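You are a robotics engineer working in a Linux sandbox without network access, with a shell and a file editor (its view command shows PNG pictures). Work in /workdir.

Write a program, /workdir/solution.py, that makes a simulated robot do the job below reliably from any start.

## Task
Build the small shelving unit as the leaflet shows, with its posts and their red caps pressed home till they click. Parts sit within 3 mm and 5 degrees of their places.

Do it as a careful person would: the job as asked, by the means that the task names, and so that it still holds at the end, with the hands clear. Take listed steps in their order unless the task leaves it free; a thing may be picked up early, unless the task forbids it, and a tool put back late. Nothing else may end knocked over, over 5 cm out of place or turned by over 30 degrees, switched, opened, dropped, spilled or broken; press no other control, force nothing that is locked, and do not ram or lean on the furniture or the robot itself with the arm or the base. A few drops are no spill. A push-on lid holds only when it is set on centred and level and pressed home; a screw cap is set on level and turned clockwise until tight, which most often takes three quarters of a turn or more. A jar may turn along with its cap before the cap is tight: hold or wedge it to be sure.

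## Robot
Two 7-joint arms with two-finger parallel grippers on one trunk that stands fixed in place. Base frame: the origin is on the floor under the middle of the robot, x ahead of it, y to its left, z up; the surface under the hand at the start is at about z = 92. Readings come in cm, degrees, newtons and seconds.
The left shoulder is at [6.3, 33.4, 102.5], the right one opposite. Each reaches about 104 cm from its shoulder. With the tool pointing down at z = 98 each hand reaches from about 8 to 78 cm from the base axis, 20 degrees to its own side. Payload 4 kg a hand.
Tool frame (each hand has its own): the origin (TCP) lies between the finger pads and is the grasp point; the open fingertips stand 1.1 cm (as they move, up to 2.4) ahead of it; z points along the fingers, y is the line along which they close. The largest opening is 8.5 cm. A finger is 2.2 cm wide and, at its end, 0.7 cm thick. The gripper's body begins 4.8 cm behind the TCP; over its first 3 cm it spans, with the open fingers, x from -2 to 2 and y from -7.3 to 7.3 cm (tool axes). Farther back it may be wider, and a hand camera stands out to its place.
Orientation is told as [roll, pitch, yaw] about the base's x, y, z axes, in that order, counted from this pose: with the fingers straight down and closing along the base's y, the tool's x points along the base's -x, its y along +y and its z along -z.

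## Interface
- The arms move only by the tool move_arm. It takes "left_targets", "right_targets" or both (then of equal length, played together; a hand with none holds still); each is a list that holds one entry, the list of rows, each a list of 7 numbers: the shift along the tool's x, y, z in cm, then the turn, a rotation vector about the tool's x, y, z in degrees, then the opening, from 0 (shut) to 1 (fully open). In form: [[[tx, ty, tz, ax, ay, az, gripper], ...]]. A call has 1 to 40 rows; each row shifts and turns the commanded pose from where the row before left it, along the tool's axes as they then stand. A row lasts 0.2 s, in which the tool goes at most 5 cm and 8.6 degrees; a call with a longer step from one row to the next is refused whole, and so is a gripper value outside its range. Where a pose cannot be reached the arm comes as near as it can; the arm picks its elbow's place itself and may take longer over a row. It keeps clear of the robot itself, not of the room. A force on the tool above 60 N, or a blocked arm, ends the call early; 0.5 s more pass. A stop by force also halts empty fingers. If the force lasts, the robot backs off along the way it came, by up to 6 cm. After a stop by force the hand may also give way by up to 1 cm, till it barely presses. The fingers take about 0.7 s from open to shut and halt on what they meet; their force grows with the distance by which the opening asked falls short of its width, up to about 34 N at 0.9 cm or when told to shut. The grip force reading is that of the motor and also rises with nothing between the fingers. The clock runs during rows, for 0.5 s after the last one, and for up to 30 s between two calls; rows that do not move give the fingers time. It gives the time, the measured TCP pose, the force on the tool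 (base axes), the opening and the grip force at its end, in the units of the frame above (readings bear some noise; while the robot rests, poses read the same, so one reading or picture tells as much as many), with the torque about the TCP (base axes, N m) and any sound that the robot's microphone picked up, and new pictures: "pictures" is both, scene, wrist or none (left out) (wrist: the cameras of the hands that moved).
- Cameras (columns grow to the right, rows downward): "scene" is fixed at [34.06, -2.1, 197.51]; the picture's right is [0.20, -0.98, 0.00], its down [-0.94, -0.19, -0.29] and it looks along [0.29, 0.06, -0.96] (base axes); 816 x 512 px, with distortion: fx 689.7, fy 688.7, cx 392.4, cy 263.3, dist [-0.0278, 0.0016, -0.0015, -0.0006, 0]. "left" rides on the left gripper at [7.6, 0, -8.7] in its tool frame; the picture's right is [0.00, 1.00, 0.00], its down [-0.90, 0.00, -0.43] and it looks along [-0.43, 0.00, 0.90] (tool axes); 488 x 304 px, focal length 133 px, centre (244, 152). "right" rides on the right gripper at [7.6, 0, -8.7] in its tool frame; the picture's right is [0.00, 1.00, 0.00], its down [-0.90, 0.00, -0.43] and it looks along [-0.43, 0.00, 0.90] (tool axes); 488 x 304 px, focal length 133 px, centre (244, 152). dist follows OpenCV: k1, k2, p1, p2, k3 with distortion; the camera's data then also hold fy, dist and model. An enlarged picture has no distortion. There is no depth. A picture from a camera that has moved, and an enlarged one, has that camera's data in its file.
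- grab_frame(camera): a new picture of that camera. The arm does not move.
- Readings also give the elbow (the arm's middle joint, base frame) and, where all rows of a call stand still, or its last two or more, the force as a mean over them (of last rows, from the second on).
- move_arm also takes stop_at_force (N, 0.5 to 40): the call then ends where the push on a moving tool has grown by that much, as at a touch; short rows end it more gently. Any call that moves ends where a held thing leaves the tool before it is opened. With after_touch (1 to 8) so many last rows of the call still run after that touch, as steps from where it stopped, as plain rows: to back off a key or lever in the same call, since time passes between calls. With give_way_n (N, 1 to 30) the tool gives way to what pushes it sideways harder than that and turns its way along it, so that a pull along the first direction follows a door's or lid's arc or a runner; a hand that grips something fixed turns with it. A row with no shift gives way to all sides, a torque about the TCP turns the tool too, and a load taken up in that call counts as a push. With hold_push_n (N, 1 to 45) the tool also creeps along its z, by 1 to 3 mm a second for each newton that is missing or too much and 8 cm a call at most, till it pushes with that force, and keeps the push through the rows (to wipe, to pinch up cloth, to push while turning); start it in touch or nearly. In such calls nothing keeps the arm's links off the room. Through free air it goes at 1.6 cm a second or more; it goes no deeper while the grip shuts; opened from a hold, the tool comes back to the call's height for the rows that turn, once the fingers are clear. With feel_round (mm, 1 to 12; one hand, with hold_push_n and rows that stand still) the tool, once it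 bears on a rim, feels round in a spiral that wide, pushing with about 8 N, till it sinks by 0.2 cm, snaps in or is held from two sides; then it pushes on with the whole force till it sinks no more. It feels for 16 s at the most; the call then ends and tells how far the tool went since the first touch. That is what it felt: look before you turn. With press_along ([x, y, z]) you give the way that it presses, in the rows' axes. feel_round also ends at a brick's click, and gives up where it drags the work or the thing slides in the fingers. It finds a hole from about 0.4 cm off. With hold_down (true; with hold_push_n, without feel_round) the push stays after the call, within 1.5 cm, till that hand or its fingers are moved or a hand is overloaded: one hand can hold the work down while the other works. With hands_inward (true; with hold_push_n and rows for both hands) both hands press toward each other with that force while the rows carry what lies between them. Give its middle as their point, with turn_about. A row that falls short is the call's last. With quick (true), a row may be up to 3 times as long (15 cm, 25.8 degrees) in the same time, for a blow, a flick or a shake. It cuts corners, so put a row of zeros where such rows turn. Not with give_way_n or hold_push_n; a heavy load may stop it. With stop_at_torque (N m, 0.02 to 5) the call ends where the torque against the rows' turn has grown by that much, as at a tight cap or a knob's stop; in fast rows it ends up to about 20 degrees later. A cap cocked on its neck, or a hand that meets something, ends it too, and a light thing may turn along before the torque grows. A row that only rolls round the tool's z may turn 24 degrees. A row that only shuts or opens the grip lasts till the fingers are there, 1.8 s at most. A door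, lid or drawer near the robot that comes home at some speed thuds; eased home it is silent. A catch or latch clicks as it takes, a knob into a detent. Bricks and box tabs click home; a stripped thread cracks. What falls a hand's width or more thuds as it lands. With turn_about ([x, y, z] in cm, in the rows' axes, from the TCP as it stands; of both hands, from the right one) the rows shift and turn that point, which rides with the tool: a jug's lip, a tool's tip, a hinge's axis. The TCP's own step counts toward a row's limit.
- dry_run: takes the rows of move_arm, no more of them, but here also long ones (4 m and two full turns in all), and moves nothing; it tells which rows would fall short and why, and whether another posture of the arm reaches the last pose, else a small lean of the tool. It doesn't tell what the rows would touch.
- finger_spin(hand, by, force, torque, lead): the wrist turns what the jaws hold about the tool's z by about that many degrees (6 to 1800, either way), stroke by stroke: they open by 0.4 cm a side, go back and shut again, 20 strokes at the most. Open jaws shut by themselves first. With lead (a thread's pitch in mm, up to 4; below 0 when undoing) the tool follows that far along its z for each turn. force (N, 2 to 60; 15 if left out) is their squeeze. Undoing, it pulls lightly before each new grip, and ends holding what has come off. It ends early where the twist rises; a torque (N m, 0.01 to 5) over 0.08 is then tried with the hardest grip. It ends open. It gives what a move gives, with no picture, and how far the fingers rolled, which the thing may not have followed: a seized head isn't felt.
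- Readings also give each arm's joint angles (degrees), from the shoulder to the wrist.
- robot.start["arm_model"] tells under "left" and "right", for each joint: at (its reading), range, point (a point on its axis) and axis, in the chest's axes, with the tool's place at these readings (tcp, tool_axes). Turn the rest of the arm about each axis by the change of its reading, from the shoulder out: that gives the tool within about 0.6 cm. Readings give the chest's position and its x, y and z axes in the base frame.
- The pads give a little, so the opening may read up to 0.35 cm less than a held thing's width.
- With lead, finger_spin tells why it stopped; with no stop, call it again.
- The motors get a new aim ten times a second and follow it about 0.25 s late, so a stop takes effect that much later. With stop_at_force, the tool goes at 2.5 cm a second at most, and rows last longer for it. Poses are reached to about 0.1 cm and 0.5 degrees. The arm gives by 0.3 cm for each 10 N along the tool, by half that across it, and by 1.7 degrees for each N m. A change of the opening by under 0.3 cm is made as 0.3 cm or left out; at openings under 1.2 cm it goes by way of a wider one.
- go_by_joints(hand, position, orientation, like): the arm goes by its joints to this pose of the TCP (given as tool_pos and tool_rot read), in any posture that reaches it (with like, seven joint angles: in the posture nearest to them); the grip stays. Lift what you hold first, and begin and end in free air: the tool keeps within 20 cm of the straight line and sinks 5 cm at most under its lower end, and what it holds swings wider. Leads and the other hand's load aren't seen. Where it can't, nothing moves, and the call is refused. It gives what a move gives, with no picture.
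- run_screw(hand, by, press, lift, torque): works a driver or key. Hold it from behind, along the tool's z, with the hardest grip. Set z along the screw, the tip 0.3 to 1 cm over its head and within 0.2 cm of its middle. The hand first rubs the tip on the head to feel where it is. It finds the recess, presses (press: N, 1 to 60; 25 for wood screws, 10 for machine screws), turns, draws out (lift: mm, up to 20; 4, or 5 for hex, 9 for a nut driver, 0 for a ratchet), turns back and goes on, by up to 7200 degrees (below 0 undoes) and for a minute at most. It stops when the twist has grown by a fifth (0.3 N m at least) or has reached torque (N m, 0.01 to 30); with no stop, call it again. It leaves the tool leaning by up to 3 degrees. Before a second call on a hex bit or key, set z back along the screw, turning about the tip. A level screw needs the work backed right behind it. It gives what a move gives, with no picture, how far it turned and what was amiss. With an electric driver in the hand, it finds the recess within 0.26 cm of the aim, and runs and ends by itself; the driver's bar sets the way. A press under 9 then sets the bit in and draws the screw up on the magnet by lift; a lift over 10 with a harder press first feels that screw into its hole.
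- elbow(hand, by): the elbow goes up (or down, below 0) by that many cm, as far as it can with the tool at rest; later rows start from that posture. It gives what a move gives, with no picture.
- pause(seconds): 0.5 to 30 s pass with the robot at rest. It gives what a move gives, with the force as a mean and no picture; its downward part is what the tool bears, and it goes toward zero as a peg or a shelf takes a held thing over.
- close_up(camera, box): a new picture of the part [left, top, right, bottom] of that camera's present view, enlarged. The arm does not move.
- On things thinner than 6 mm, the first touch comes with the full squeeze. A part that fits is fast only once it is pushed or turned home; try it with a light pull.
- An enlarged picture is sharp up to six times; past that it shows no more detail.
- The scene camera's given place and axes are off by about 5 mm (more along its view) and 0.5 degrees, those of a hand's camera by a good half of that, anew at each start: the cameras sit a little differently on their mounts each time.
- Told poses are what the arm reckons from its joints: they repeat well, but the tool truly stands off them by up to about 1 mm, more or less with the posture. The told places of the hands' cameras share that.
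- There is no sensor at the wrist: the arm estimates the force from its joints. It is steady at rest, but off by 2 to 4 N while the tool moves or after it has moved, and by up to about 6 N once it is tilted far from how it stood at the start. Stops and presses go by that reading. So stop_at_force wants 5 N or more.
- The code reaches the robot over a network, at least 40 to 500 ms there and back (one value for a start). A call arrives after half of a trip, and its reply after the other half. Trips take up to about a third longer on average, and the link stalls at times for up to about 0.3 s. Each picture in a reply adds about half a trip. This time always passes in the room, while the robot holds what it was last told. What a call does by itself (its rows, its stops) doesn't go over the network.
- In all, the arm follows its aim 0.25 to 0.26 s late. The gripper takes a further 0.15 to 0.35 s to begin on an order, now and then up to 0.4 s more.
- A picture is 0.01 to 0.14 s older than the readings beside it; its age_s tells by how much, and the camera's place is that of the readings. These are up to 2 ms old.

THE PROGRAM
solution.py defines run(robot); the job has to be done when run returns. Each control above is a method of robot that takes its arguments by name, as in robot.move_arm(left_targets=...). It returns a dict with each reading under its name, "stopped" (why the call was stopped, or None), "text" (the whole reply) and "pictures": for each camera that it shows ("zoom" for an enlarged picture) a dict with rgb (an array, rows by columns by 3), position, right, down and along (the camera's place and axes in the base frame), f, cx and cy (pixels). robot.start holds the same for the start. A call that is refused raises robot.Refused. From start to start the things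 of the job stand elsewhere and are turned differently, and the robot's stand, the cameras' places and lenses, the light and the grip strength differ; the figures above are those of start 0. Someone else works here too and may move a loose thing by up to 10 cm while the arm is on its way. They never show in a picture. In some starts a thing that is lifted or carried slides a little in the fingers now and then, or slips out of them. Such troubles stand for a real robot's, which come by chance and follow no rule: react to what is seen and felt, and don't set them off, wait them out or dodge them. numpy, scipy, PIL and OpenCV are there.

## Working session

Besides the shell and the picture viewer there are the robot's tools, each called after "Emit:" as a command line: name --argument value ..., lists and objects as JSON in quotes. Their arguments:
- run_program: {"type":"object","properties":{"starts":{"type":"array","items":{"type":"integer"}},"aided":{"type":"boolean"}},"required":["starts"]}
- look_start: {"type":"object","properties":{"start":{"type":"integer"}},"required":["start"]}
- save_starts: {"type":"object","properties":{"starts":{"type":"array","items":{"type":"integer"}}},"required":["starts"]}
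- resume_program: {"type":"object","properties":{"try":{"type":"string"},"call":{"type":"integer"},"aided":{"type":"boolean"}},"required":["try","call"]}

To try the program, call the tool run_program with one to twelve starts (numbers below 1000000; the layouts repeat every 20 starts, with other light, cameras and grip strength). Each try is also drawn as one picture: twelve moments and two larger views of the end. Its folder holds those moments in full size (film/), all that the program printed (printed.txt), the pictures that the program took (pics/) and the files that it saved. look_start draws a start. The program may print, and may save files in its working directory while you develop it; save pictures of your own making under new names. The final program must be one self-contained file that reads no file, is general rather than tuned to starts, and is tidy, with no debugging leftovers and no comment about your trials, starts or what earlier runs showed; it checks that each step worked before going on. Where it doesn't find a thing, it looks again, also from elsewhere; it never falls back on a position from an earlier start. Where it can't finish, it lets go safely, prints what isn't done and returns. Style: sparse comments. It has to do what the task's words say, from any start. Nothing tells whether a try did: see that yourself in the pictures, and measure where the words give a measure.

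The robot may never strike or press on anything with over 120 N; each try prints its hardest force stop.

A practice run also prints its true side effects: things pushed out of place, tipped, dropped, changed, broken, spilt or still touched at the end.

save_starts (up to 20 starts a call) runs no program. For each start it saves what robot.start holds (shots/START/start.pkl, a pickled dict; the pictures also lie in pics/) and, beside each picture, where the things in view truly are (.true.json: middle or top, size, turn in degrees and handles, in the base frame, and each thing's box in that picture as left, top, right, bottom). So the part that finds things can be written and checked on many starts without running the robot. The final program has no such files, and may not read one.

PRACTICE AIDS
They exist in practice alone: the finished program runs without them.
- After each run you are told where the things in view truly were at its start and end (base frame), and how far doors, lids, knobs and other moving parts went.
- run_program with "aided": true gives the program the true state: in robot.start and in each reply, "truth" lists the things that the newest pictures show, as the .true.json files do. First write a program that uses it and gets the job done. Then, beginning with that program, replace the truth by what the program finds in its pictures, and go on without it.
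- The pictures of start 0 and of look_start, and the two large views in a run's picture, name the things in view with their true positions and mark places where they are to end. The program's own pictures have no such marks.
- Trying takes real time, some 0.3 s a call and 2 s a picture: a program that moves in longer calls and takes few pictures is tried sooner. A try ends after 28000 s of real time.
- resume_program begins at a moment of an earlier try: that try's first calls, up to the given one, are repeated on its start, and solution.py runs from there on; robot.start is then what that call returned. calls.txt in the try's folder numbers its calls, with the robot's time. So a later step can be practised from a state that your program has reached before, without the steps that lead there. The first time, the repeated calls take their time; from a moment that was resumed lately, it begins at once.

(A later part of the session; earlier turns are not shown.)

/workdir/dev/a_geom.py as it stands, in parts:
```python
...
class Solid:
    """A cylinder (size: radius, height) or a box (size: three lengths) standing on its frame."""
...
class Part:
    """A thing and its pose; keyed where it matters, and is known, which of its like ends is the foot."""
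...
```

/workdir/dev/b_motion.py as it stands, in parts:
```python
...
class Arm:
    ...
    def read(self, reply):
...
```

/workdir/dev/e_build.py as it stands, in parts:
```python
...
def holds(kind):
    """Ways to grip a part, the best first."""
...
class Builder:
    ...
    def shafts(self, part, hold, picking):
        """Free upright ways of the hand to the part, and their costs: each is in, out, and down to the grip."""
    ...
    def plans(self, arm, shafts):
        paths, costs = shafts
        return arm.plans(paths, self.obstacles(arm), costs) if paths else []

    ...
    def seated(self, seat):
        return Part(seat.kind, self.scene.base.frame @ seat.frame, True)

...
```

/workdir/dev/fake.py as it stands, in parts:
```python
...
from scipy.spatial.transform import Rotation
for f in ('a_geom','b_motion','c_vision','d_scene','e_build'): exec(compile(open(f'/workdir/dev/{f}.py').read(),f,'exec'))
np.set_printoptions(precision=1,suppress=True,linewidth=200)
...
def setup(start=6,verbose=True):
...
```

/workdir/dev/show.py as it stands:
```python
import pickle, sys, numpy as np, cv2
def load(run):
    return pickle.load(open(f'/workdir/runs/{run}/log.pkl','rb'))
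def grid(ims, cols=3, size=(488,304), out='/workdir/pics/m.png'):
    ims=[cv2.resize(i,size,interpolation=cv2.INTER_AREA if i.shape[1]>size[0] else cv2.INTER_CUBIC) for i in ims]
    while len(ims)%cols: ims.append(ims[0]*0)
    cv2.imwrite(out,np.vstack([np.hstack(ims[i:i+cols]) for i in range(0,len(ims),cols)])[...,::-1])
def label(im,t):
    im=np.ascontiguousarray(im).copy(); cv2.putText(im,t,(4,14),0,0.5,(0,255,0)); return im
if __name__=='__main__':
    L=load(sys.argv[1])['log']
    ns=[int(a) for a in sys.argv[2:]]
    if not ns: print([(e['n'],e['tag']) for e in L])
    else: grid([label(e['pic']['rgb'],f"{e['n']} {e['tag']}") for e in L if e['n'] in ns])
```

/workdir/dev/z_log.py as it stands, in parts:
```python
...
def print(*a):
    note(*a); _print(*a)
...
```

Emit:
run_program --starts '[42,44,46,47]' --aided true

```text
start 42: the program ran to its end; ended at 1285 s after 605 calls; force stops 0; side effects: none; picture: runs/017_start42/film.png
truly, at the start (base frame, cm): short spacer middle [59.5, -11.0, 95.4], turned -90.0 degrees; short spacer middle [59.5, -17.2, 95.4], turned -90.0 degrees; short spacer middle [59.5, -23.4, 95.4], turned -90.0 degrees; short spacer middle [59.5, -29.6, 95.4], turned -90.0 degrees; basket shelf middle [63.0, 28.1, 94.3], turned 0.0 degrees; long spacer middle [66.5, -11.0, 96.4], turned -90.0 degrees; long spacer middle [66.5, -17.2, 96.4], turned -90.0 degrees; long spacer middle [66.5, -23.4, 96.4], turned -90.0 degrees; long spacer middle [66.5, -29.6, 96.4], turned -90.0 degrees; basket shelf middle [63.0, 43.1, 94.3], turned 0.0 degrees; steel post middle [73.5, -11.0, 102.7], turned -90.0 degrees; steel post middle [73.5, -17.2, 102.7], turned -90.0 degrees; steel post middle [73.5,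 -23.4, 102.7], turned -90.0 degrees; steel post middle [73.5, -29.6, 102.7], turned -90.0 degrees; post cap middle [53.0, -11.0, 94.1], turned -90.0 degrees; post cap middle [53.0, -17.2, 94.1], turned -90.0 degrees
truly, at the end (base frame, cm): short spacer middle [59.5, -11.0, 95.4], turned -90.0 degrees; short spacer middle [59.5, -17.2, 95.4], turned -90.0 degrees; short spacer middle [59.5, -23.4, 95.4], turned -90.0 degrees; short spacer middle [59.5, -29.6, 95.4], turned -90.0 degrees; basket shelf middle [63.0, 28.1, 94.3], turned 0.0 degrees; long spacer middle [66.5, -11.1, 96.4], turned -86.0 degrees; long spacer middle [66.5, -17.2, 96.4], turned -90.0 degrees; long spacer middle [66.5, -23.4, 96.4], turned -90.0 degrees; long spacer middle [66.5, -29.6, 96.4], turned -90.0 degrees; basket shelf middle [63.0, 43.1, 94.3], turned 0.0 degrees; steel post middle [67.0, 17.0, 103.5], turned 129.0 degrees; steel post middle [67.0, -1.0, 103.5], turned 113.0 degrees; steel post middle [30.4, -5.4, 92.6], turned 48.0 degrees; steel post middle [73.5, -29.6, 102.7], turned -90.0 degrees; post cap middle [53.0, -11.0, 94.1], turned -90.0 degrees; post cap middle [53.0, -17.2, 94.1], turned -90.0 degrees
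old [-2.02  0.   11.36] [ 0.98  0.   -0.17] ERR [-0.09 -0.07  0.08] tilt 85/85
DROP post [ 71.36 -11.8  111.98] ax [-0.  0.  1.]
Looking round again: the post was dropped.
TRUTH [([62.3, -2.5, 94.6], 90, -135.0)]
FOUND [([62.4, -2.6, 94.7], 90)] missing 0 cpu 333
grasp right post [62.37 -2.55 94.65] ax [-0.7   0.71  0.  ] hold [-2.02  0.   11.36] [ 0.98  0.   -0.17] ERR [ 0.07 -0.05  0.05] tilt 90/90
placed post clicked False
press_home post [ 66.97  -1.04 103.55] ax [0. 0. 1.] clicked False
The post doesn't click; turning it end for end.
grasp right post [ 66.97  -1.04 103.55] ax [ 0.  0. -1.] hold [-1.87  0.    7.5 ] [ 1.  0. -0.] ERR [-0.03 -0.04  0.05] tilt 180/180
solution.py:1636: UserWarning: Gimbal lock detected. Setting third angle to zero since it is not possible to uniquely determine all angles.
  if not (_armed[0] and self.load is not None): return _follow(self, stops)
Looking round again: the post can't be gripped.
TRUTH [([67.1, -1.0, 103.5], 180, -131.0)]
FOUND [] missing 0 cpu 366
press_home post [ 66.97  -1.04 103.55] ax [0. 0. 1.] clicked False
The post doesn't click; turning it end for end.
grasp left post [ 66.97  -1.04 103.55] ax [ 0.  0. -1.] hold [-1.87  0.    7.5 ] [ 1.  0. -0.] ERR [-0.13 -0.04  0.05] tilt 180/180
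lower post False [ 0.04  0.07 -1.2 ]
DROP post [ 54.77   6.13 119.38] ax [0.   0.01 1.  ]
Looking round again: the post was dropped.
TRUTH [([30.4, -5.4, 92.6], 90, 48.0)]
 1574, in g
    out = f(self, *a, **k)
  File "solution.py", line 1219, in take_stock
    self.examine(guess)
    ~~~~~~~~~~~~^^^^^^^
  File "solution.py", line 1574, in g
    out = f(self, *a, **k)
  File "solution.py", line 1200, in examine
    views = self.look_round(arm, guess.points(), guess.middle, 30 if guess.kind == "shelf" else 26, CLOSE_LOOKS, 3, others)
  File "solution.py", line 1151, in look_round
    if len(views) < count and clearance(sight, blocking) > 0.3 and self.reaches(arm, frame):
                                                                   ~~~~~~~~~~~~^^^^^^^^^^^^
  File "solution.py", line 1109, in reaches
    return bool(plans and self.travel(arm, plans))
                          ~~~~~~~~~~~^^^^^^^^^^^^
  File "solution.py", line 1103, in travel
    raise Trouble(f"the {arm.side} arm finds no clear way")
<run_path>.Trouble: the right arm finds no clear way

Stopped: the right arm finds no clear way.
Not done, still to be fitted: 2 x shelf, 4 x long spacer, 4 x short spacer, 4 x cap, 2 x post
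cpu 497 pictures 152 calls 605

start 44: the program ran to its end; ended at 795 s after 338 calls; force stops 0; side effects: none; picture: runs/017_start44/film.png
truly, at the start (base frame, cm): short spacer middle [59.5, -11.0, 95.4], turned -90.0 degrees; short spacer middle [59.5, -17.2, 95.4], turned -90.0 degrees; short spacer middle [59.5, -23.4, 95.4], turned -90.0 degrees; short spacer middle [59.5, -29.6, 95.4], turned -90.0 degrees; basket shelf middle [63.0, 28.1, 94.3], turned 0.0 degrees; long spacer middle [66.5, -11.0, 96.4], turned -90.0 degrees; long spacer middle [66.5, -17.2, 96.4], turned -90.0 degrees; long spacer middle [66.5, -23.4, 96.4], turned -90.0 degrees; long spacer middle [66.5, -29.6, 96.4], turned -90.0 degrees; basket shelf middle [63.0, 43.1, 94.3], turned 0.0 degrees; steel post middle [73.5, -11.0, 102.7], turned -90.0 degrees; steel post middle [73.5, -17.2, 102.7], turned -90.0 degrees; steel post middle [73.5, -23.4, 102.7], turned -90.0 degrees; steel post middle [73.5, -29.6, 102.7], turned -90.0 degrees; post cap middle [53.0, -11.0, 94.1], turned -90.0 degrees; post cap middle [53.0, -17.2, 94.1], turned -90.0 degrees
truly, at the end (base frame, cm): short spacer middle [59.5, -11.0, 95.4], turned -90.0 degrees; short spacer middle [59.5, -17.2, 95.4], turned -90.0 degrees; short spacer middle [59.5, -23.4, 95.4], turned -90.0 degrees; short spacer middle [59.5, -29.6, 95.4], turned -90.0 degrees; basket shelf middle [63.0, 28.1, 94.3], turned 0.0 degrees; long spacer middle [66.5, -11.0, 96.4], turned -90.0 degrees; long spacer middle [66.5, -17.2, 96.4], turned -90.0 degrees; long spacer middle [66.5, -23.4, 96.4], turned -90.0 degrees; long spacer middle [66.5, -29.6, 96.4], turned -90.0 degrees; basket shelf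 middle [63.0, 43.1, 94.3], turned 0.0 degrees; steel post middle [67.0, 17.0, 103.5], turned 101.0 degrees; steel post middle [67.0, -1.0, 103.5], turned -81.0 degrees; steel post middle [57.0, 17.0, 103.5], turned -122.0 degrees; steel post middle [57.0, -1.0, 103.5], turned -59.0 degrees; post cap middle [53.0, -11.0, 94.1], turned -90.0 degrees; post cap middle [53.0, -17.2, 94.1], turned -90.0 degrees
DROP post [ 70.39   2.96 111.34] ax [0. 0. 1.]
Looking round again: the post was dropped.
TRUTH [([66.2, 13.5, 94.6], 90, -150.0)]
FOUND [([66.3, 13.6, 94.6], 90)] missing 0 cpu 133
grasp left post [66.28 13.58 94.56] ax [ 0.49 -0.87  0.  ] hold [-2.02  0.    9.86] [ 0.98  0.   -0.17] ERR [ 0.08  0.08 -0.04] tilt 90/90
lower post False [ 0.14 -0.    0.69]
DROP post [ 58.13  10.65 110.88] ax [0. 0. 1.]
Looking round again: the post was dropped.
TRUTH [([59.1, 21.8, 95.8], 82, -48.0)]
FOUND [([59.1, 21.8, 95.7], 82)] missing 0 cpu 305
grasp left post [59.09 21.78 95.71] ax [0.03 0.99 0.14] hold [-0.52  0.    9.8 ] [ 0.87  0.   -0.5 ] ERR [-0.01 -0.02 -0.09] tilt 82/82
Not done, still to be fitted: 2 x shelf, 4 x long spacer, 4 x short spacer, 4 x cap
cpu 314 pictures 113 calls 338

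start 46: the program ran to its end; ended at 1336 s after 506 calls; force stops 0; side effects: none; picture: runs/017_start46/film.png
truly, at the start (base frame, cm): short spacer middle [59.5, -11.0, 95.4], turned -90.0 degrees; short spacer middle [59.5, -17.2, 95.4], turned -90.0 degrees; short spacer middle [59.5, -23.4, 95.4], turned -90.0 degrees; short spacer middle [59.5, -29.6, 95.4], turned -90.0 degrees; basket shelf middle [63.0, 28.1, 94.3], turned 0.0 degrees; long spacer middle [66.5, -11.0, 96.4], turned -90.0 degrees; long spacer middle [66.5, -17.2, 96.4], turned -90.0 degrees; long spacer middle [66.5, -23.4, 96.4], turned -90.0 degrees; long spacer middle [66.5, -29.6, 96.4], turned -90.0 degrees; basket shelf middle [63.0, 43.1, 94.3], turned 0.0 degrees; steel post middle [73.5, -11.0, 102.7], turned -90.0 degrees; steel post middle [73.5, -17.2, 102.7], turned -90.0 degrees; steel post middle [73.5, -23.4, 102.7], turned -90.0 degrees; steel post middle [73.5, -29.6, 102.7], turned -90.0 degrees; post cap middle [53.0, -11.0, 94.1], turned -90.0 degrees; post cap middle [53.0, -17.2, 94.1], turned -90.0 degrees
truly, at the end (base frame, cm): short spacer middle [59.5, -11.0, 95.4], turned -90.0 degrees; short spacer middle [59.5, -17.2, 95.4], turned -90.0 degrees; short spacer middle [59.5, -23.4, 95.4], turned -90.0 degrees; short spacer middle [59.5, -29.6, 95.4], turned -90.0 degrees; basket shelf middle [63.0, 28.1, 94.3], turned 0.0 degrees; long spacer middle [66.5, -11.0, 96.4], turned -90.0 degrees; long spacer middle [66.5, -17.2, 96.4], turned -92.0 degrees; long spacer middle [66.4, -23.4, 96.4], turned -89.0 degrees; long spacer middle [66.5, -29.6, 96.4], turned -90.0 degrees; basket shelf middle [63.0, 43.1, 94.3], turned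 0.0 degrees; steel post middle [67.0, 17.0, 103.5], turned -152.0 degrees; steel post middle [67.0, -1.0, 103.5], turned -80.0 degrees; steel post middle [57.0, 17.0, 103.5], turned -47.0 degrees; steel post middle [57.0, -1.0, 103.5], turned -165.0 degrees; post cap middle [53.0, -11.0, 94.1], turned -90.0 degrees; post cap middle [53.0, -17.2, 94.1], turned -90.0 degrees
DROP post [ 72.82  -8.04 114.13] ax [0. 0. 1.]
Looking round again: the post was dropped.
TRUTH [([72.7, 3.3, 94.2], 87, -149.0)]
FOUND [([72.8, 3.3, 94.2], 87)] missing 0 cpu 134
grasp left post [72.78  3.34 94.15] ax [-0.41  0.91  0.05] hold [-2.02  0.   11.36] [ 0.98  0.   -0.17] ERR [ 0.08  0.04 -0.05] tilt 87/87
DROP post [ 65.21  -9.48 111.62] ax [0.01 0.   1.  ]
Looking round again: the post was dropped.
TRUTH [([61.1, 1.2, 94.6], 90, -127.0)]
FOUND [([61.2, 1.2, 94.6], 90)] missing 0 cpu 283
grasp left post [61.2   1.24 94.59] ax [-0.8  0.6  0. ] hold [-2.02  0.   17.36] [ 0.98  0.   -0.17] ERR [ 0.1   0.04 -0.01] tilt 90/90
lower post False [ 0.02 -0.07 -1.18]
lower post False [ 0.1  -0.11 -1.18]
lower post False [-0.05 -0.05 -1.13]
put_down post [61.11  1.13 94.59] ax [-0.8  0.6  0. ]
Looking round again: the post won't go into its place.
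TRUTH [([59.7, 2.2, 94.6], 90, -127.0)]
FOUND [([61.1, 1.1, 94.6], 90)] missing 0 cpu 315
grasp left post [61.11  1.13 94.59] ax [-0.8  0.6  0. ] hold [-2.02  0.   17.36] [ 0.98  0.   -0.17] ERR [ 1.41 -1.07 -0.01] tilt 90/90
lower post False [-0.05 -0.03 -1.19]
DROP post [ 68.82 -21.59 115.74] ax [0. 0. 1.]
Looking round again: the post was dropped.
TRUTH [([64.9, -18.8, 96.1], 76, -142.0)]
FOUND [([65.0, -18.7, 96.0], 76)] missing 0 cpu 457
grasp right post [ 65.   -18.71  95.97] ax [-0.59  0.77  0.24] hold [-2.02  0.   15.36] [ 0.98  0.   -0.17] ERR [ 0.1   0.09 -0.13] tilt 76/76
Not done, still to be fitted: 2 x shelf, 4 x long spacer, 4 x short spacer, 4 x cap
cpu 461 pictures 161 calls 506

start 47: the program ran to its end; ended at 1043 s after 430 calls; force stops 0; side effects: none; picture: runs/017_start47/film.png
truly, at the start (base frame, cm): short spacer middle [59.5, -11.0, 95.4], turned -90.0 degrees; short spacer middle [59.5, -17.2, 95.4], turned -90.0 degrees; short spacer middle [59.5, -23.4, 95.4], turned -90.0 degrees; short spacer middle [59.5, -29.6, 95.4], turned -90.0 degrees; basket shelf middle [63.0, 28.1, 94.3], turned 0.0 degrees; long spacer middle [66.5, -11.0, 96.4], turned -90.0 degrees; long spacer middle [66.5, -17.2, 96.4], turned -90.0 degrees; long spacer middle [66.5, -23.4, 96.4], turned -90.0 degrees; long spacer middle [66.5, -29.6, 96.4], turned -90.0 degrees; basket shelf middle [63.0, 43.1, 94.3], turned 0.0 degrees; steel post middle [73.5, -11.0, 102.7], turned -90.0 degrees; steel post middle [73.5, -17.2, 102.7], turned -90.0 degrees; steel post middle [73.5, -23.4, 102.7], turned -90.0 degrees; steel post middle [73.5, -29.6, 102.7], turned -90.0 degrees; post cap middle [53.0, -11.0, 94.1], turned -90.0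 degrees; post cap middle [53.0, -17.2, 94.1], turned -90.0 degrees
truly, at the end (base frame, cm): short spacer middle [59.5, -11.0, 95.4], turned -90.0 degrees; short spacer middle [59.4, -17.2, 95.4], turned -89.0 degrees; short spacer middle [59.5, -23.4, 95.4], turned -90.0 degrees; short spacer middle [59.5, -29.6, 95.4], turned -90.0 degrees; basket shelf middle [63.0, 28.1, 94.3], turned 0.0 degrees; long spacer middle [66.5, -11.0, 96.4], turned -90.0 degrees; long spacer middle [66.5, -17.3, 96.4], turned -90.0 degrees; long spacer middle [66.5, -23.4, 96.4], turned -90.0 degrees; long spacer middle [66.5, -29.6, 96.4], turned -90.0 degrees; basket shelf middle [63.0, 43.1, 94.3], turned 0.0 degrees; steel post middle [67.0, 17.0, 103.5], turned -59.0 degrees; steel post middle [67.0, -1.0, 103.5], turned -89.0 degrees; steel post middle [57.0, 17.0, 103.5], turned -50.0 degrees; steel post middle [62.0, -23.5, 93.8], turned -171.0 degrees; post cap middle [53.0, -11.0, 94.1], turned -90.0 degrees; post cap middle [53.0, -17.2, 94.1], turned -90.0 degrees
DROP post [ 67.5   -2.25 109.75] ax [ 0. -0.  1.]
Looking round again: the post was dropped.
TRUTH []
FOUND [] missing 0 cpu 65
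press_home post [ 67.03  -1.02 103.52] ax [0. 0. 1.] clicked True
DROP post [ 68.21 -20.43 116.21] ax [ 0.   -0.01  1.  ]
Looking round again: the post was dropped.
TRUTH [([62.0, -23.5, 93.8], 90, -171.0)]
FOUND [([62.1, -23.5, 93.8], 90)] missing 0 cpu 332
Looking round again: no post is in reach.
TRUTH [([62.0, -23.5, 93.8], 90, -171.0)]
FOUND [([62.1, -23.5, 93.8], 90)] missing 0 cpu 348
Looking round again: no post is in reach.
TRUTH [([62.0, -23.5, 93.8], 90, -171.0)]
FOUND [([62.1, -23.5, 93.8], 90)] missing 0 cpu 363
Looking round again: no post is in reach.
TRUTH [([62.0, -23.5, 93.8], 90, -171.0)]
FOUND [([62.1, -23.5, 93.8], 90)] missing 0 cpu 383
Looking round again: no post is in reach.
TRUTH [([62.0, -23.5, 93.8], 90, -171.0)]
FOUND [([62.1, -23.5, 93.8], 90)] missing 0 cpu 399
Looking round again: no post is in reach.
TRUTH [([62.0, -23.5, 93.8], 90, -171.0)]
FOUND [([62.1, -23.5, 93.8], 90)] missing 0 cpu 419
Looking round again: no post is in reach.
TRUTH [([62.0, -23.5, 93.8], 90, -171.0)]
FOUND [([62.1, -23.5, 93.8], 90)] missing 0 cpu 435
Looking round again: no post is in reach.
TRUTH [([62.0, -23.5, 93.8], 90, -171.0)]
FOUND [([62.1, -23.5, 93.8], 90)] missing 0 cpu 447
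Looking round again: no post is in reach.
TRUTH [([62.0, -23.5, 93.8], 90, -171.0)]
FOUND [([62.1, -23.5, 93.8], 90)] missing 0 cpu 461
Looking round again: no post is in reach.
TRUTH [([62.0, -23.5, 93.8], 90, -171.0)]
FOUND [([62.1, -23.5, 93.8], 90)] missing 0 cpu 476
Traceback (most recent call last):
  File "solution.py", line 1611, in g
    try: return f(self)
                ~^^^^^^
  File "solution.py", line 1506, in build
    self.fill(seat)
    ~~~~~~~~~^^^^^^
  File "solution.py", line 1574, in g
    out = f(self, *a, **k)
  File "solution.py", line 1501, in fill
    raise Trouble(f"no {seat.kind} could be brought to its place")
<run_path>.Trouble: no post could be brought to its place

Stopped: no post could be brought to its place.
Not done, still to be fitted: 2 x shelf, 4 x long spacer, 4 x short spacer, 4 x cap, 1 x post
cpu 475 pictures 177 calls 430
```

```bash
cd /workdir/runs; grep -A32 -m1 'turning it end' 017_start42/moves.txt | cut -c1-190;  echo ...; grep -B16 -A22 -m1 'lower post False' 017_start42/moves.txt | cut -c1-190; echo; tail -32 017_start42/moves.txt | head -14 | cut -c1-190
```

```text
The post doesn't click; turning it end for end.
grasp right post [ 66.97  -1.04 103.55] ax [ 0.  0. -1.] hold [-1.87  0.    7.5 ] [ 1.  0. -0.] ERR [-0.03 -0.04  0.05] tilt 180/180
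  #261 697s mo r [66.64, -1.38, 115.59] [0.2, 35.7, -129.5] F [-0.3, -0.4, -0.9] w 2.28 0.0   
  #262 700s go r [58.67, -1.08, 119.12] [15.3, 13.3, -110.6] F [0.8, -1.6, -1.7] w 2.28 0.0 dq 0  
  #263 702s go r [56.35, -0.82, 120.21] [23.5, -11.8, -96.9] F [1.1, 0.4, -0.9] w 2.28 0.2 dq 1  
  #264 704s go r [56.17, -0.61, 120.65] [28.4, -37.9, -85.6] F [2.0, -0.8, 0.6] w 2.28 0.1 dq 3  
  #265 706s go r [57.93, -0.33, 120.28] [31.6, -64.3, -75.0] F [1.7, 1.9, -0.8] w 2.28 0.1 dq 1  
  #266 708s go r [65.35, -0.07, 117.55] [-98.3, -89.7, 68.4] F [1.7, 1.1, -0.6] w 2.28 0.0 dq 1  
refine  post [ 68.2   -1.72 103.55] ax [ 0.  0. -1.] moved [ 1.23 -0.68  0.  ] turned 0.0 score 0.50 ERR [ 1.2  -0.72  0.05] tilt 180/180
  #269 711s go r [66.6, -0.78, 117.55] [-81.3, -89.8, 51.4] F [2.8, 3.0, -0.8] w 2.28 0.0 dq 2  
refine  post [ 70.69  -2.91 103.55] ax [ 0.  0. -1.] moved [ 2.49 -1.19  0.  ] turned 0.0 score 0.40 ERR [ 3.69 -1.91  0.05] tilt 180/180
  #272 713s go r [69.08, -1.99, 117.48] [-79.4, -89.8, 49.3] F [0.3, 1.7, 2.1] w 2.28 0.0 dq 2  
refine  post [ 70.66  -2.92 103.55] ax [ 0.  0. -1.] moved [-0.03 -0.01  0.  ] turned 0.0 score 0.48 ERR [ 3.66 -1.92  0.05] tilt 180/180
  #275 716s mo r [69.06, -2.0, 117.71] [104.0, -89.6, -134.0] F [2.1, 0.5, -0.1] w 2.28 0.1   
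  #276 721s mo r [69.04, -1.95, 105.6] [111.4, -89.6, -141.4] F [0.7, 0.0, 1.1] w 2.28 0.1  {'stop_at_force': 10} 
refine  post [ 70.94  -3.13 103.55] ax [ 0.  0. -1.] moved [ 0.28 -0.21  0.  ] turned 0.0 score 0.41 ERR [ 3.94 -2.13  0.05] tilt 180/180
  #279 723s mo r [69.31, -2.18, 105.6] [-83.9, -89.8, 53.9] F [-0.1, 0.8, -0.3] w 2.28 0.1   
  #280 725s mo r [69.3, -2.19, 105.62] [-87.9, -89.7, 58.0] F [-0.8, 0.2, -0.8] w 0.76 36.3   
  #281 726s mo r [69.3, -2.18, 105.62] [-88.3, -89.7, 58.4] F [-0.6, 0.9, -0.8] w 2.32 0.1   
  #282 727s mo r [69.3, -2.14, 117.55] [-61.0, -89.6, 31.1] F [3.1, 1.6, -1.7] w 2.32 0.2   
Looking round again: the post can't be gripped.
  #283 729s mo r [69.29, -2.15, 117.55] [-82.5, -89.7, 52.6] F [3.1, 0.7, -0.6] w 3.04 0.2   
  #284 731s mo r [69.32, -2.23, 126.56] [-63.0, -89.7, 33.0] F [1.5, 2.0, -0.4] w 3.04 0.1   
TRUTH [([67.1, -1.0, 103.5], 180, -131.0)]
  #286 734s go r [57.53, -13.44, 125.02] [49.6, -44.3, -111.0] F [2.5, 1.8, -0.9] w 3.04 0.0 dq 1  
  #287 736s go r [45.78, -24.74, 123.53] [32.6, -5.4, -140.7] F [0.5, -0.5, 0.9] w 3.04 0.1 dq 2  
  #288 739s go r [34.03, -36.02, 121.99] [0.1, 14.9, 179.9] F [0.4, 0.3, 0.2] w 3.04 0.0 dq 0  
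  #290 742s go r [49.95, -31.98, 121.99] [0.1, 24.8, 179.9] F [1.1, -2.6, -0.1] w 3.04 0.2 dq 1  
  #292 746s go r [63.94, -30.04, 122.01] [-0.1, 24.9, -110.0] F [-0.8, -1.3, -0.5] w 3.04 0.0 dq 4  
  #294 754s go r [50.02, -8.05, 122.04] [0.1, 25.1, -179.9] F [-0.5, -0.4, 0.4] w 3.04 0.1 dq 2  
  #296 755s go r [33.92, -12.01, 121.99] [-0.1, 15.1, -180.0] F [1.2, -0.2, -1.9] w 3.04 0.1 dq 4  
  #298 760s go r [36.01, -46.01, 125.99] [0.2, 14.8, -179.8] F [-0.9, -0.8, -0.7] w 3.04 0.1 dq 2  
  #299 762s go l [34.01, 35.99, 122.0] [0.1, 15.1, -179.8] F [-0.3, -0.4, 0.1] w 8.52 0.1 dq 1  
...
  #335 854s mo l [65.49, -1.99, 105.58] [-62.6, -89.7, 93.0] F [-5.0, 1.3, -1.1] w 2.28 0.2   ['stops so far: 1']
  #336 856s mo l [65.47, -1.97, 105.58] [-39.3, -89.9, 69.8] F [-6.0, 2.0, -1.2] w 1.2 39.9   ['stops so far: 1']
  #337 857s mo l [65.44, -2.02, 111.54] [-45.7, -89.6, 76.2] F [-3.9, 0.3, -2.2] w 1.2 39.7   ['stops so far: 1']
  #338 REFUSED go_by_joints it found no way there; nothing moved
  #339 REFUSED go_by_joints it found no way there; nothing moved
  #340 862s go l [65.4, -2.05, 110.25] [-89.6, -29.9, 120.3] F [-4.8, -0.7, -0.8] w 1.2 39.4 dq 2  ['stops so far: 1']
  #341 866s go l [65.38, -2.03, 108.84] [-90.0, 30.0, 120.3] F [-4.7, -0.9, 0.0] w 1.2 40.0 dq 2  ['stops so far: 1']
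  #342 870s go l [65.36, -1.97, 107.52] [-145.2, 90.0, 64.8] F [-4.6, 2.5, -0.4] w 1.2 39.9 dq 2  ['stops so far: 1']
  #343 871s mo l [65.5, -2.13, 108.6] [-73.9, 90.0, 141.3] F [-4.2, 0.4, -1.2] w 1.2 39.8   ['stops so far: 1']
rate post top 0.44
  #345 872s mo l [65.32, -2.05, 107.6] [129.3, 90.0, -20.8] F [-5.8, 3.2, -1.1] w 1.2 39.8   ['stops so far: 1']
rate post top 0.41
load slid [-0.    0.   -1.53]
  #347 874s mo l [65.36, -1.9, 106.72] [-113.6, 90.0, 95.9] F [-6.8, -0.4, -2.0] w 1.2 39.8   ['stops so far: 1']
  #348 875s mo l [65.37, -1.92, 106.26] [-0.4, 90.0, -149.6] F [-5.4, -0.8, -2.4] w 1.2 39.1   ['stops so far: 1']
  #349 877s mo l [65.41, -1.93, 101.88] [-17.5, 90.0, -166.6] F [-3.4, 1.4, -0.6] w 1.2 39.5  {'stop_at_force': 10} ['stops so far: 1']
lower post False [ 0.04  0.07 -1.2 ]
  #350 879s mo l [65.34, -2.01, 109.38] [5.3, 90.0, -144.0] F [-3.8, 1.2, -1.4] w 1.2 40.1   ['stops so far: 1']
  #351 882s go l [55.57, 14.03, 114.89] [-46.1, 48.0, -164.2] F [-3.7, -0.3, -0.9] w 1.2 40.2 dq 1  ['stops so far: 1']
  #352 885s go l [45.78, 29.98, 120.44] [-25.9, 10.8, -157.0] F [-1.0, -0.5, 0.1] w 1.2 39.6 dq 1  ['stops so far: 1']
  #353 890s go l [36.03, 45.98, 126.04] [-0.3, 14.8, -179.9] F [-1.5, -0.8, -0.7] w 1.2 39.8 dq 3  ['stops so far: 1']
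  #354 893s go r [59.29, -7.16, 117.39] [0.2, 40.0, -99.8] F [-1.4, 0.1, 0.2] w 3.04 0.0 dq 2  ['stops so far: 1']
  #356 897s go r [54.29, -1.09, 116.36] [-5.7, 10.3, -132.7] F [0.2, -1.4, 1.5] w 3.04 0.0 dq 1  ['stops so far: 1']
  #357 901s go r [49.28, 4.95, 115.49] [14.7, 15.8, -160.5] F [1.2, 0.2, -1.3] w 3.04 0.0 dq 0  ['stops so far: 1']
  #358 905s go r [44.31, 11.11, 114.55] [0.1, 50.0, 170.1] F [-0.2, 0.5, -2.0] w 3.04 0.1 dq 1  ['stops so far: 1']
  #360 909s go r [46.27, 6.09, 115.07] [8.1, 28.5, -162.9] F [1.0, -0.9, -0.9] w 3.04 0.0 dq 2  ['stops so far: 1']
  #361 912s go r [48.2, 1.09, 115.51] [-2.0, 27.6, -147.1] F [-0.9, 1.1, -1.3] w 3.04 0.1 dq 2  ['stops so far: 1']
  #362 914s go r [50.14, -3.94, 116.03] [-0.2, 45.1, -135.0] F [0.0, -1.2, -0.5] w 3.04 0.1 dq 5  ['stops so far: 1']
sight_stack [62.06  7.98 93.25] shift 0.11 score 0.53 3 views
  #364 918s go r [45.44, -17.99, 119.35] [-0.7, 36.4, -147.3] F [1.1, -0.4, 0.0] w 3.04 0.1 dq 1  ['stops so far: 1']
  #365 920s go r [40.71, -32.02, 122.65] [-0.4, 25.7, -161.6] F [1.7, 0.4, -1.1] w 3.04 0.0 dq 1  ['stops so far: 1']
  #366 922s go r [36.0, -46.06, 126.02] [-0.2, 15.1, -179.7] F [0.4, -1.2, 0.0] w 3.04 0.0 dq 2  ['stops so far: 1']
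  #367 926s go l [45.9, 30.82, 119.88] [30.0, 38.9, 141.8] F [0.9, 0.2, -2.7] w 1.2 39.4 dq 3  ['stops so far: 1']
  #368 929s go l [55.89, 15.56, 113.67] [62.6, 74.5, 164.9] F [-1.1, -0.3, -4.3] w 1.2 39.6 dq 3  ['stops so far: 1']
  #369 933s go l [65.71, 0.35, 107.56] [65.7, 89.7, -164.2] F [-0.4, 1.9, -4.9] w 1.2 39.5 dq 0  ['stops so far: 1']
  #370 934s mo l [65.69, 0.32, 108.56] [139.8, 90.0, -84.4] F [-3.2, 0.7, -1.8] w 1.2 39.8   ['stops so far: 1']
rate post top 0.33
  #372 935s mo l [65.77, 0.32, 107.56] [-31.7, 90.0, 98.2] F [-2.5, 1.6, -3.3] w 1.2 39.5   ['stops so far: 1']
rate post top 0.35

  #596 REFUSED go_by_joints it found no way there; nothing moved
  #597 REFUSED go_by_joints it found no way there; nothing moved
  #598 REFUSED go_by_joints it found no way there; nothing moved
  #599 REFUSED go_by_joints it found no way there; nothing moved
  #600 1274s mo r [9.98, -2.89, 118.14] [-16.7, 23.3, 162.0] F [0.9, -2.6, -2.4] w 3.0 0.1   ['right hand out of reach, approached as far as the arm can: row 1 (row 1: the arm would mee', 's
 1574, in g
    out = f(self, *a, **k)
  File "solution.py", line 1219, in take_stock
    self.examine(guess)
    ~~~~~~~~~~~~^^^^^^^
  File "solution.py", line 1574, in g
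    out = f(self, *a, **k)
  File "solution.py", line 1200, in examine
    views = self.look_round(arm, guess.points(), guess.middle, 30 if guess.kind == "shelf" else 26, CLOSE_LOOKS, 3, others)
```

```bash
cd /workdir/runs; grep -B16 -A3 -m1 'lower post False' 017_start46/moves.txt | cut -c1-190; echo;  grep -B8 -A3 -m1 'lower post False' 017_start44/moves.txt | cut -c1-190; cd ../dev; python - <<'EOF'
from show import *
for r in (42,44,46):
    L=load(f'017_start{r}')['log']; last=None
    for e in L:
        t=[(t['centre'],t['tilt'],t['yaw']) for t in e['truth'] or [] if t['name']=='steel post' and t['centre'][2]>103.7 and t['centre'][0]>50]
        if t!=last and t: print(r,e['n'],t); last=t
EOF
```

```text
  #261 719s mo l [54.62, 5.58, 96.56] [10.0, -9.8, -39.1] F [0.4, -1.9, 1.7] w 2.19 0.1   
  #262 721s mo l [54.62, 5.59, 96.58] [10.0, -9.8, -39.0] F [0.7, -2.2, 1.7] w 1.19 26.9   
  #263 723s mo l [54.62, 5.65, 119.06] [10.0, -9.6, -39.0] F [1.3, -1.5, -0.9] w 1.19 26.1   
  #264 728s go l [47.41, 8.36, 121.77] [0.1, -10.3, -86.1] F [3.6, 0.8, -0.1] w 1.19 26.7 dq 4  
  #265 732s go l [45.82, 11.01, 122.34] [12.9, -23.7, -135.8] F [2.6, -0.2, 0.5] w 1.19 26.7 dq 2  
  #266 736s go l [46.33, 13.77, 121.94] [43.7, -10.3, 176.4] F [3.3, -2.1, -1.0] w 1.19 26.5 dq 0  
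  #267 740s go l [48.86, 16.42, 120.69] [57.2, 32.7, 153.3] F [4.5, 0.2, 0.2] w 1.19 26.5 dq 1  
  #268 744s go l [57.01, 19.13, 117.29] [1.1, 80.0, 91.1] F [4.6, -1.1, 1.5] w 1.19 26.5 dq 1  
  #269 745s mo l [56.83, 19.08, 118.26] [1.1, 80.1, 96.4] F [6.9, -2.4, 0.6] w 1.19 26.7   
rate post top 0.41
  #271 746s mo l [56.98, 19.09, 117.35] [-0.8, 80.2, 89.3] F [4.9, -1.4, 2.0] w 1.19 26.4   
rate post top 0.41
load slid [ 0.   -0.   -1.69]
  #273 747s mo l [57.01, 19.07, 116.72] [1.2, 79.8, 91.2] F [5.4, -1.2, 2.4] w 1.19 26.2   
  #274 748s mo l [57.0, 19.07, 116.22] [-0.6, 80.2, 89.4] F [4.6, 0.1, 2.7] w 1.19 26.1   
  #275 751s mo l [56.97, 19.07, 111.85] [-0.6, 80.2, 89.4] F [6.7, -1.3, 2.0] w 1.19 27.6  {'stop_at_force': 10} 
lower post False [ 0.02 -0.07 -1.18]
  #276 753s mo l [56.98, 19.13, 119.38] [-0.9, 80.1, 89.2] F [5.6, 0.4, -0.2] w 1.19 27.0   
  #277 759s go l [36.0, 46.02, 126.04] [0.2, 14.9, 180.0] F [2.2, 0.3, -0.9] w 1.19 26.6 dq 3  
  #278 762s go r [59.26, -7.09, 117.32] [-0.1, 39.9, -100.1] F [-2.5, 0.3, -1.8] w 3.05 0.1 dq 3  

rate post top 0.38
  #142 396s mo l [65.42, 15.71, 109.84] [-0.9, 80.0, -141.1] F [1.6, 2.4, -0.2] w 1.21 26.1   
rate post top 0.36
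load slid [ 0.  -0.   0.5]
  #144 397s mo l [65.44, 15.85, 106.99] [-1.2, 80.1, -141.2] F [1.4, 2.2, 0.8] w 1.21 26.1   
  #145 398s mo l [65.53, 15.75, 106.52] [2.8, 80.0, -137.3] F [1.3, 1.3, 0.6] w 1.21 26.1   
  #146 400s mo l [65.49, 15.81, 104.0] [3.3, 80.3, -136.6] F [1.3, 2.7, 3.0] w 1.21 26.0  {'stop_at_force': 10} ['STOP 8 (left force on the tool changed by as much as was asked; the c']
  #147 402s mo l [65.48, 15.8, 103.98] [3.4, 80.4, -136.5] F [0.2, 2.6, 11.6] w 1.21 26.4  {'hold_push_n': 12, 'give_way_n': 4} 
lower post False [ 0.14 -0.    0.69]
  #148 403s mo l [65.5, 15.81, 109.37] [1.6, 80.0, -138.2] F [2.6, 2.9, -0.9] w 1.21 25.8   
  #149 406s go l [55.67, 25.89, 114.9] [-41.1, 42.4, -153.0] F [0.1, 2.4, 0.9] w 1.21 25.9 dq 2  
  #150 409s go l [45.85, 35.95, 120.46] [-23.6, 7.8, -152.5] F [0.4, 2.6, 0.4] w 1.21 26.0 dq 0  
42 137 [([67.0, 17.2, 110.5], 0, 134.0)]
42 139 [([67.0, 17.1, 109.6], 0, 129.0)]
42 230 [([67.0, -1.0, 110.5], 180, -126.0)]
42 232 [([67.0, -1.1, 109.5], 180, -131.0)]
42 344 [([67.1, -1.1, 110.5], 0, -163.0)]
42 346 [([67.0, -1.1, 109.5], 0, -168.0)]
42 371 [([67.0, -1.0, 110.4], 0, 117.0)]
42 373 [([67.0, -1.0, 109.4], 0, 112.0)]
44 141 [([67.0, 17.1, 110.4], 0, -143.0)]
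44 143 [([67.0, 17.1, 109.4], 0, -148.0)]
44 167 [([67.0, 17.0, 110.5], 1, 107.0)]
44 169 [([67.0, 17.0, 109.4], 1, 101.0)]
44 195 [([66.8, -1.0, 110.5], 1, -75.0)]
44 197 [([66.8, -0.9, 109.5], 0, -80.0)]
44 296 [([57.0, 17.0, 110.6], 1, -117.0)]
44 298 [([56.8, 16.9, 109.5], 1, -122.0)]
44 327 [([57.0, -1.1, 110.5], 0, -55.0)]
44 329 [([57.0, -1.0, 109.5], 0, -60.0)]
46 137 [([67.0, 17.0, 110.4], 1, -147.0)]
46 139 [([67.0, 17.0, 109.5], 1, -153.0)]
46 168 [([66.8, -0.9, 110.5], 0, -74.0)]
46 170 [([66.9, -0.9, 109.4], 0, -79.0)]
46 270 [([57.1, 15.4, 110.7], 15, -32.0)]
46 272 [([57.0, 15.4, 109.7], 15, -37.0)]
46 293 [([57.1, 15.3, 110.8], 16, -32.0)]
46 295 [([57.0, 15.2, 109.7], 16, -38.0)]
46 316 [([57.1, 15.3, 110.8], 17, -34.0)]
46 318 [([57.0, 15.2, 109.8], 16, -39.0)]
46 377 [([56.9, 17.1, 112.2], 0, -43.0)]
46 379 [([57.0, 17.1, 111.2], 0, -48.0)]
46 400 [([57.0, 17.2, 112.2], 0, -43.0)]
46 402 [([57.0, 17.1, 111.2], 0, -48.0)]
46 493 [([57.0, -1.1, 110.4], 0, -161.0)]
46 495 [([56.9, -1.1, 109.5], 0, -165.0)]
```

```bash
cd /workdir/runs; grep -B3 -A1 -m1 'stops so far' 017_start42/moves.txt | cut -c1-260; grep -B12 -m1 '#596' 017_start42/moves.txt | cut -c1-200; cat >> ../dev/tv.py <<'EOF'
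def restore(S,ev):
    d=pickle.loads(ev['scene']); S.base=Part('base',d['base']); S.board=Solid(*d['board'])
    for n in('fixed','loose','built'): setattr(S,n,[Part(*p) for p in d[n]])
    return S
EOF
cat > /tmp/t33.py <<'EOF'
import sys; sys.argv=sys.argv[:1]; __name__='x'
exec(open('/workdir/dev/fake.py').read())
sys.path.insert(0,'/workdir/dev'); from show import load
src=open('/workdir/dev/tv.py').read(); exec(src[src.index('def restore'):])
R,B=setup(6,False); D=load('017_start47'); ev=D['events'][-1]; S=restore(B.scene,ev)
part=[p for p in S.loose if p.kind=='post'][0]; print(part.middle,part.axis); goal=B.seated(Part('post',ev['seat']))
for h in holds('post'):
    a=B.shafts(part,h,True); b=B.shafts(goal,h,False); print(h.tool[:3,3],h.tool[:3,2],len(a[0]),len(b[0]),[len(B.plans(arm,a)) for arm in B.arms])
EOF
cd /tmp; export OMP_NUM_THREADS=1 OPENBLAS_NUM_THREADS=1; timeout 550 python /tmp/t33.py
```

```text
  #320 823s mo l [66.54, -0.96, 118.59] [0.0, 35.0, 169.7] F [-0.3, 0.9, -1.0] w 0.0 31.9   
  #321 825s mo l [66.55, -0.94, 115.62] [0.0, 34.9, 169.8] F [-1.0, 1.0, -0.8] w 0.0 29.6  {'stop_at_force': 6} ['STOP 9 (left force on the tool changed by as much as was asked; the c']
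  #322 827s mo l [66.47, -0.94, 115.6] [0.7, 36.9, 170.1] F [-3.2, 1.6, 19.9] w 0.0 29.0  {'hold_push_n': 26} 
  #323 829s mo l [66.62, -1.02, 115.64] [1.3, 38.3, 170.3] F [-1.7, 2.6, 0.9] w 0.0 31.8  {'hold_push_n': 36} ['stops so far: 1', 'STOP 5 (left arm was blocked; the commanded pose is now the measured ']
  #324 830s mo l [66.61, -0.91, 118.4] [0.1, 35.0, 170.1] F [-3.4, 0.8, 0.2] w 0.0 31.9   ['stops so far: 1']
  #584 1263s go r [10.22, -2.84, 113.87] [-19.5, 29.0, 162.3] F [0.2, 1.4, 0.4] w 3.0 0.0 dq 2  ['stops so far: 1']
  #585 REFUSED go_by_joints it found no way there; nothing moved
  #586 1265s go r [9.22, -2.88, 113.32] [-15.8, 24.2, 162.4] F [1.1, -1.5, 1.3] w 3.0 0.1 dq 2  ['stops so far: 1']
  #587 REFUSED go_by_joints it found no way there; nothing moved
  #588 1268s go r [8.41, -2.88, 112.91] [-19.1, 27.3, 162.2] F [0.2, -0.2, -1.6] w 3.0 0.1 dq 3  ['stops so far: 1']
  #589 REFUSED go_by_joints it found no way there; nothing moved
  #590 1270s go r [10.0, -2.86, 116.76] [-16.6, 23.3, 162.0] F [0.6, 2.0, -2.0] w 3.0 0.1 dq 2  ['stops so far: 1']
  #591 REFUSED go_by_joints it found no way there; nothing moved
  #592 REFUSED go_by_joints it found no way there; nothing moved
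  #593 REFUSED go_by_joints it found no way there; nothing moved
  #594 REFUSED go_by_joints it found no way there; nothing moved
  #595 REFUSED go_by_joints it found no way there; nothing moved
  #596 REFUSED go_by_joints it found no way there; nothing moved
[ 62.1 -23.5  93.8] [ 0.2 -1.   0. ]
[-0.5  0.   9.8] [ 0.9  0.  -0.5] 0 22 [0, 0]
[-2.   0.  11.4] [ 1.   0.  -0.2] 0 20 [0, 0]
[-2.   0.  13.4] [ 1.   0.  -0.2] 0 20 [0, 0]
[-2.   0.   9.9] [ 1.   0.  -0.2] 0 19 [0, 0]
[-2.   0.   7.9] [ 1.   0.  -0.2] 0 17 [0, 0]
[-2.   0.  15.4] [ 1.   0.  -0.2] 0 20 [0, 0]
[-2.   0.  17.4] [ 1.   0.  -0.2] 0 20 [0, 0]
[-1.9  0.  11. ] [ 1.  0. -0.] 0 19 [0, 0]
[-1.9  0.  13. ] [ 1.  0. -0.] 0 20 [0, 0]
[-1.9  0.   9.5] [ 1.  0. -0.] 0 16 [0, 0]
[-1.9  0.   7.5] [ 1.  0. -0.] 0 16 [0, 0]
[-1.9  0.  15. ] [ 1.  0. -0.] 0 20 [0, 0]
[-1.9  0.  17. ] [ 1.  0. -0.] 0 20 [0, 0]
[-2.1  0.  11.9] [ 0.9  0.  -0.4] 0 21 [0, 0]
[-2.1  0.  13.9] [ 0.9  0.  -0.4] 0 21 [0, 0]
[-2.1  0.  10.4] [ 0.9  0.  -0.4] 0 21 [0, 0]
[-2.1  0.   8.4] [ 0.9  0.  -0.4] 0 21 [0, 0]
[-2.1  0.  15.9] [ 0.9  0.  -0.4] 0 25 [0, 0]
[-2.1  0.  17.9] [ 0.9  0.  -0.4] 0 27 [0, 0]
```

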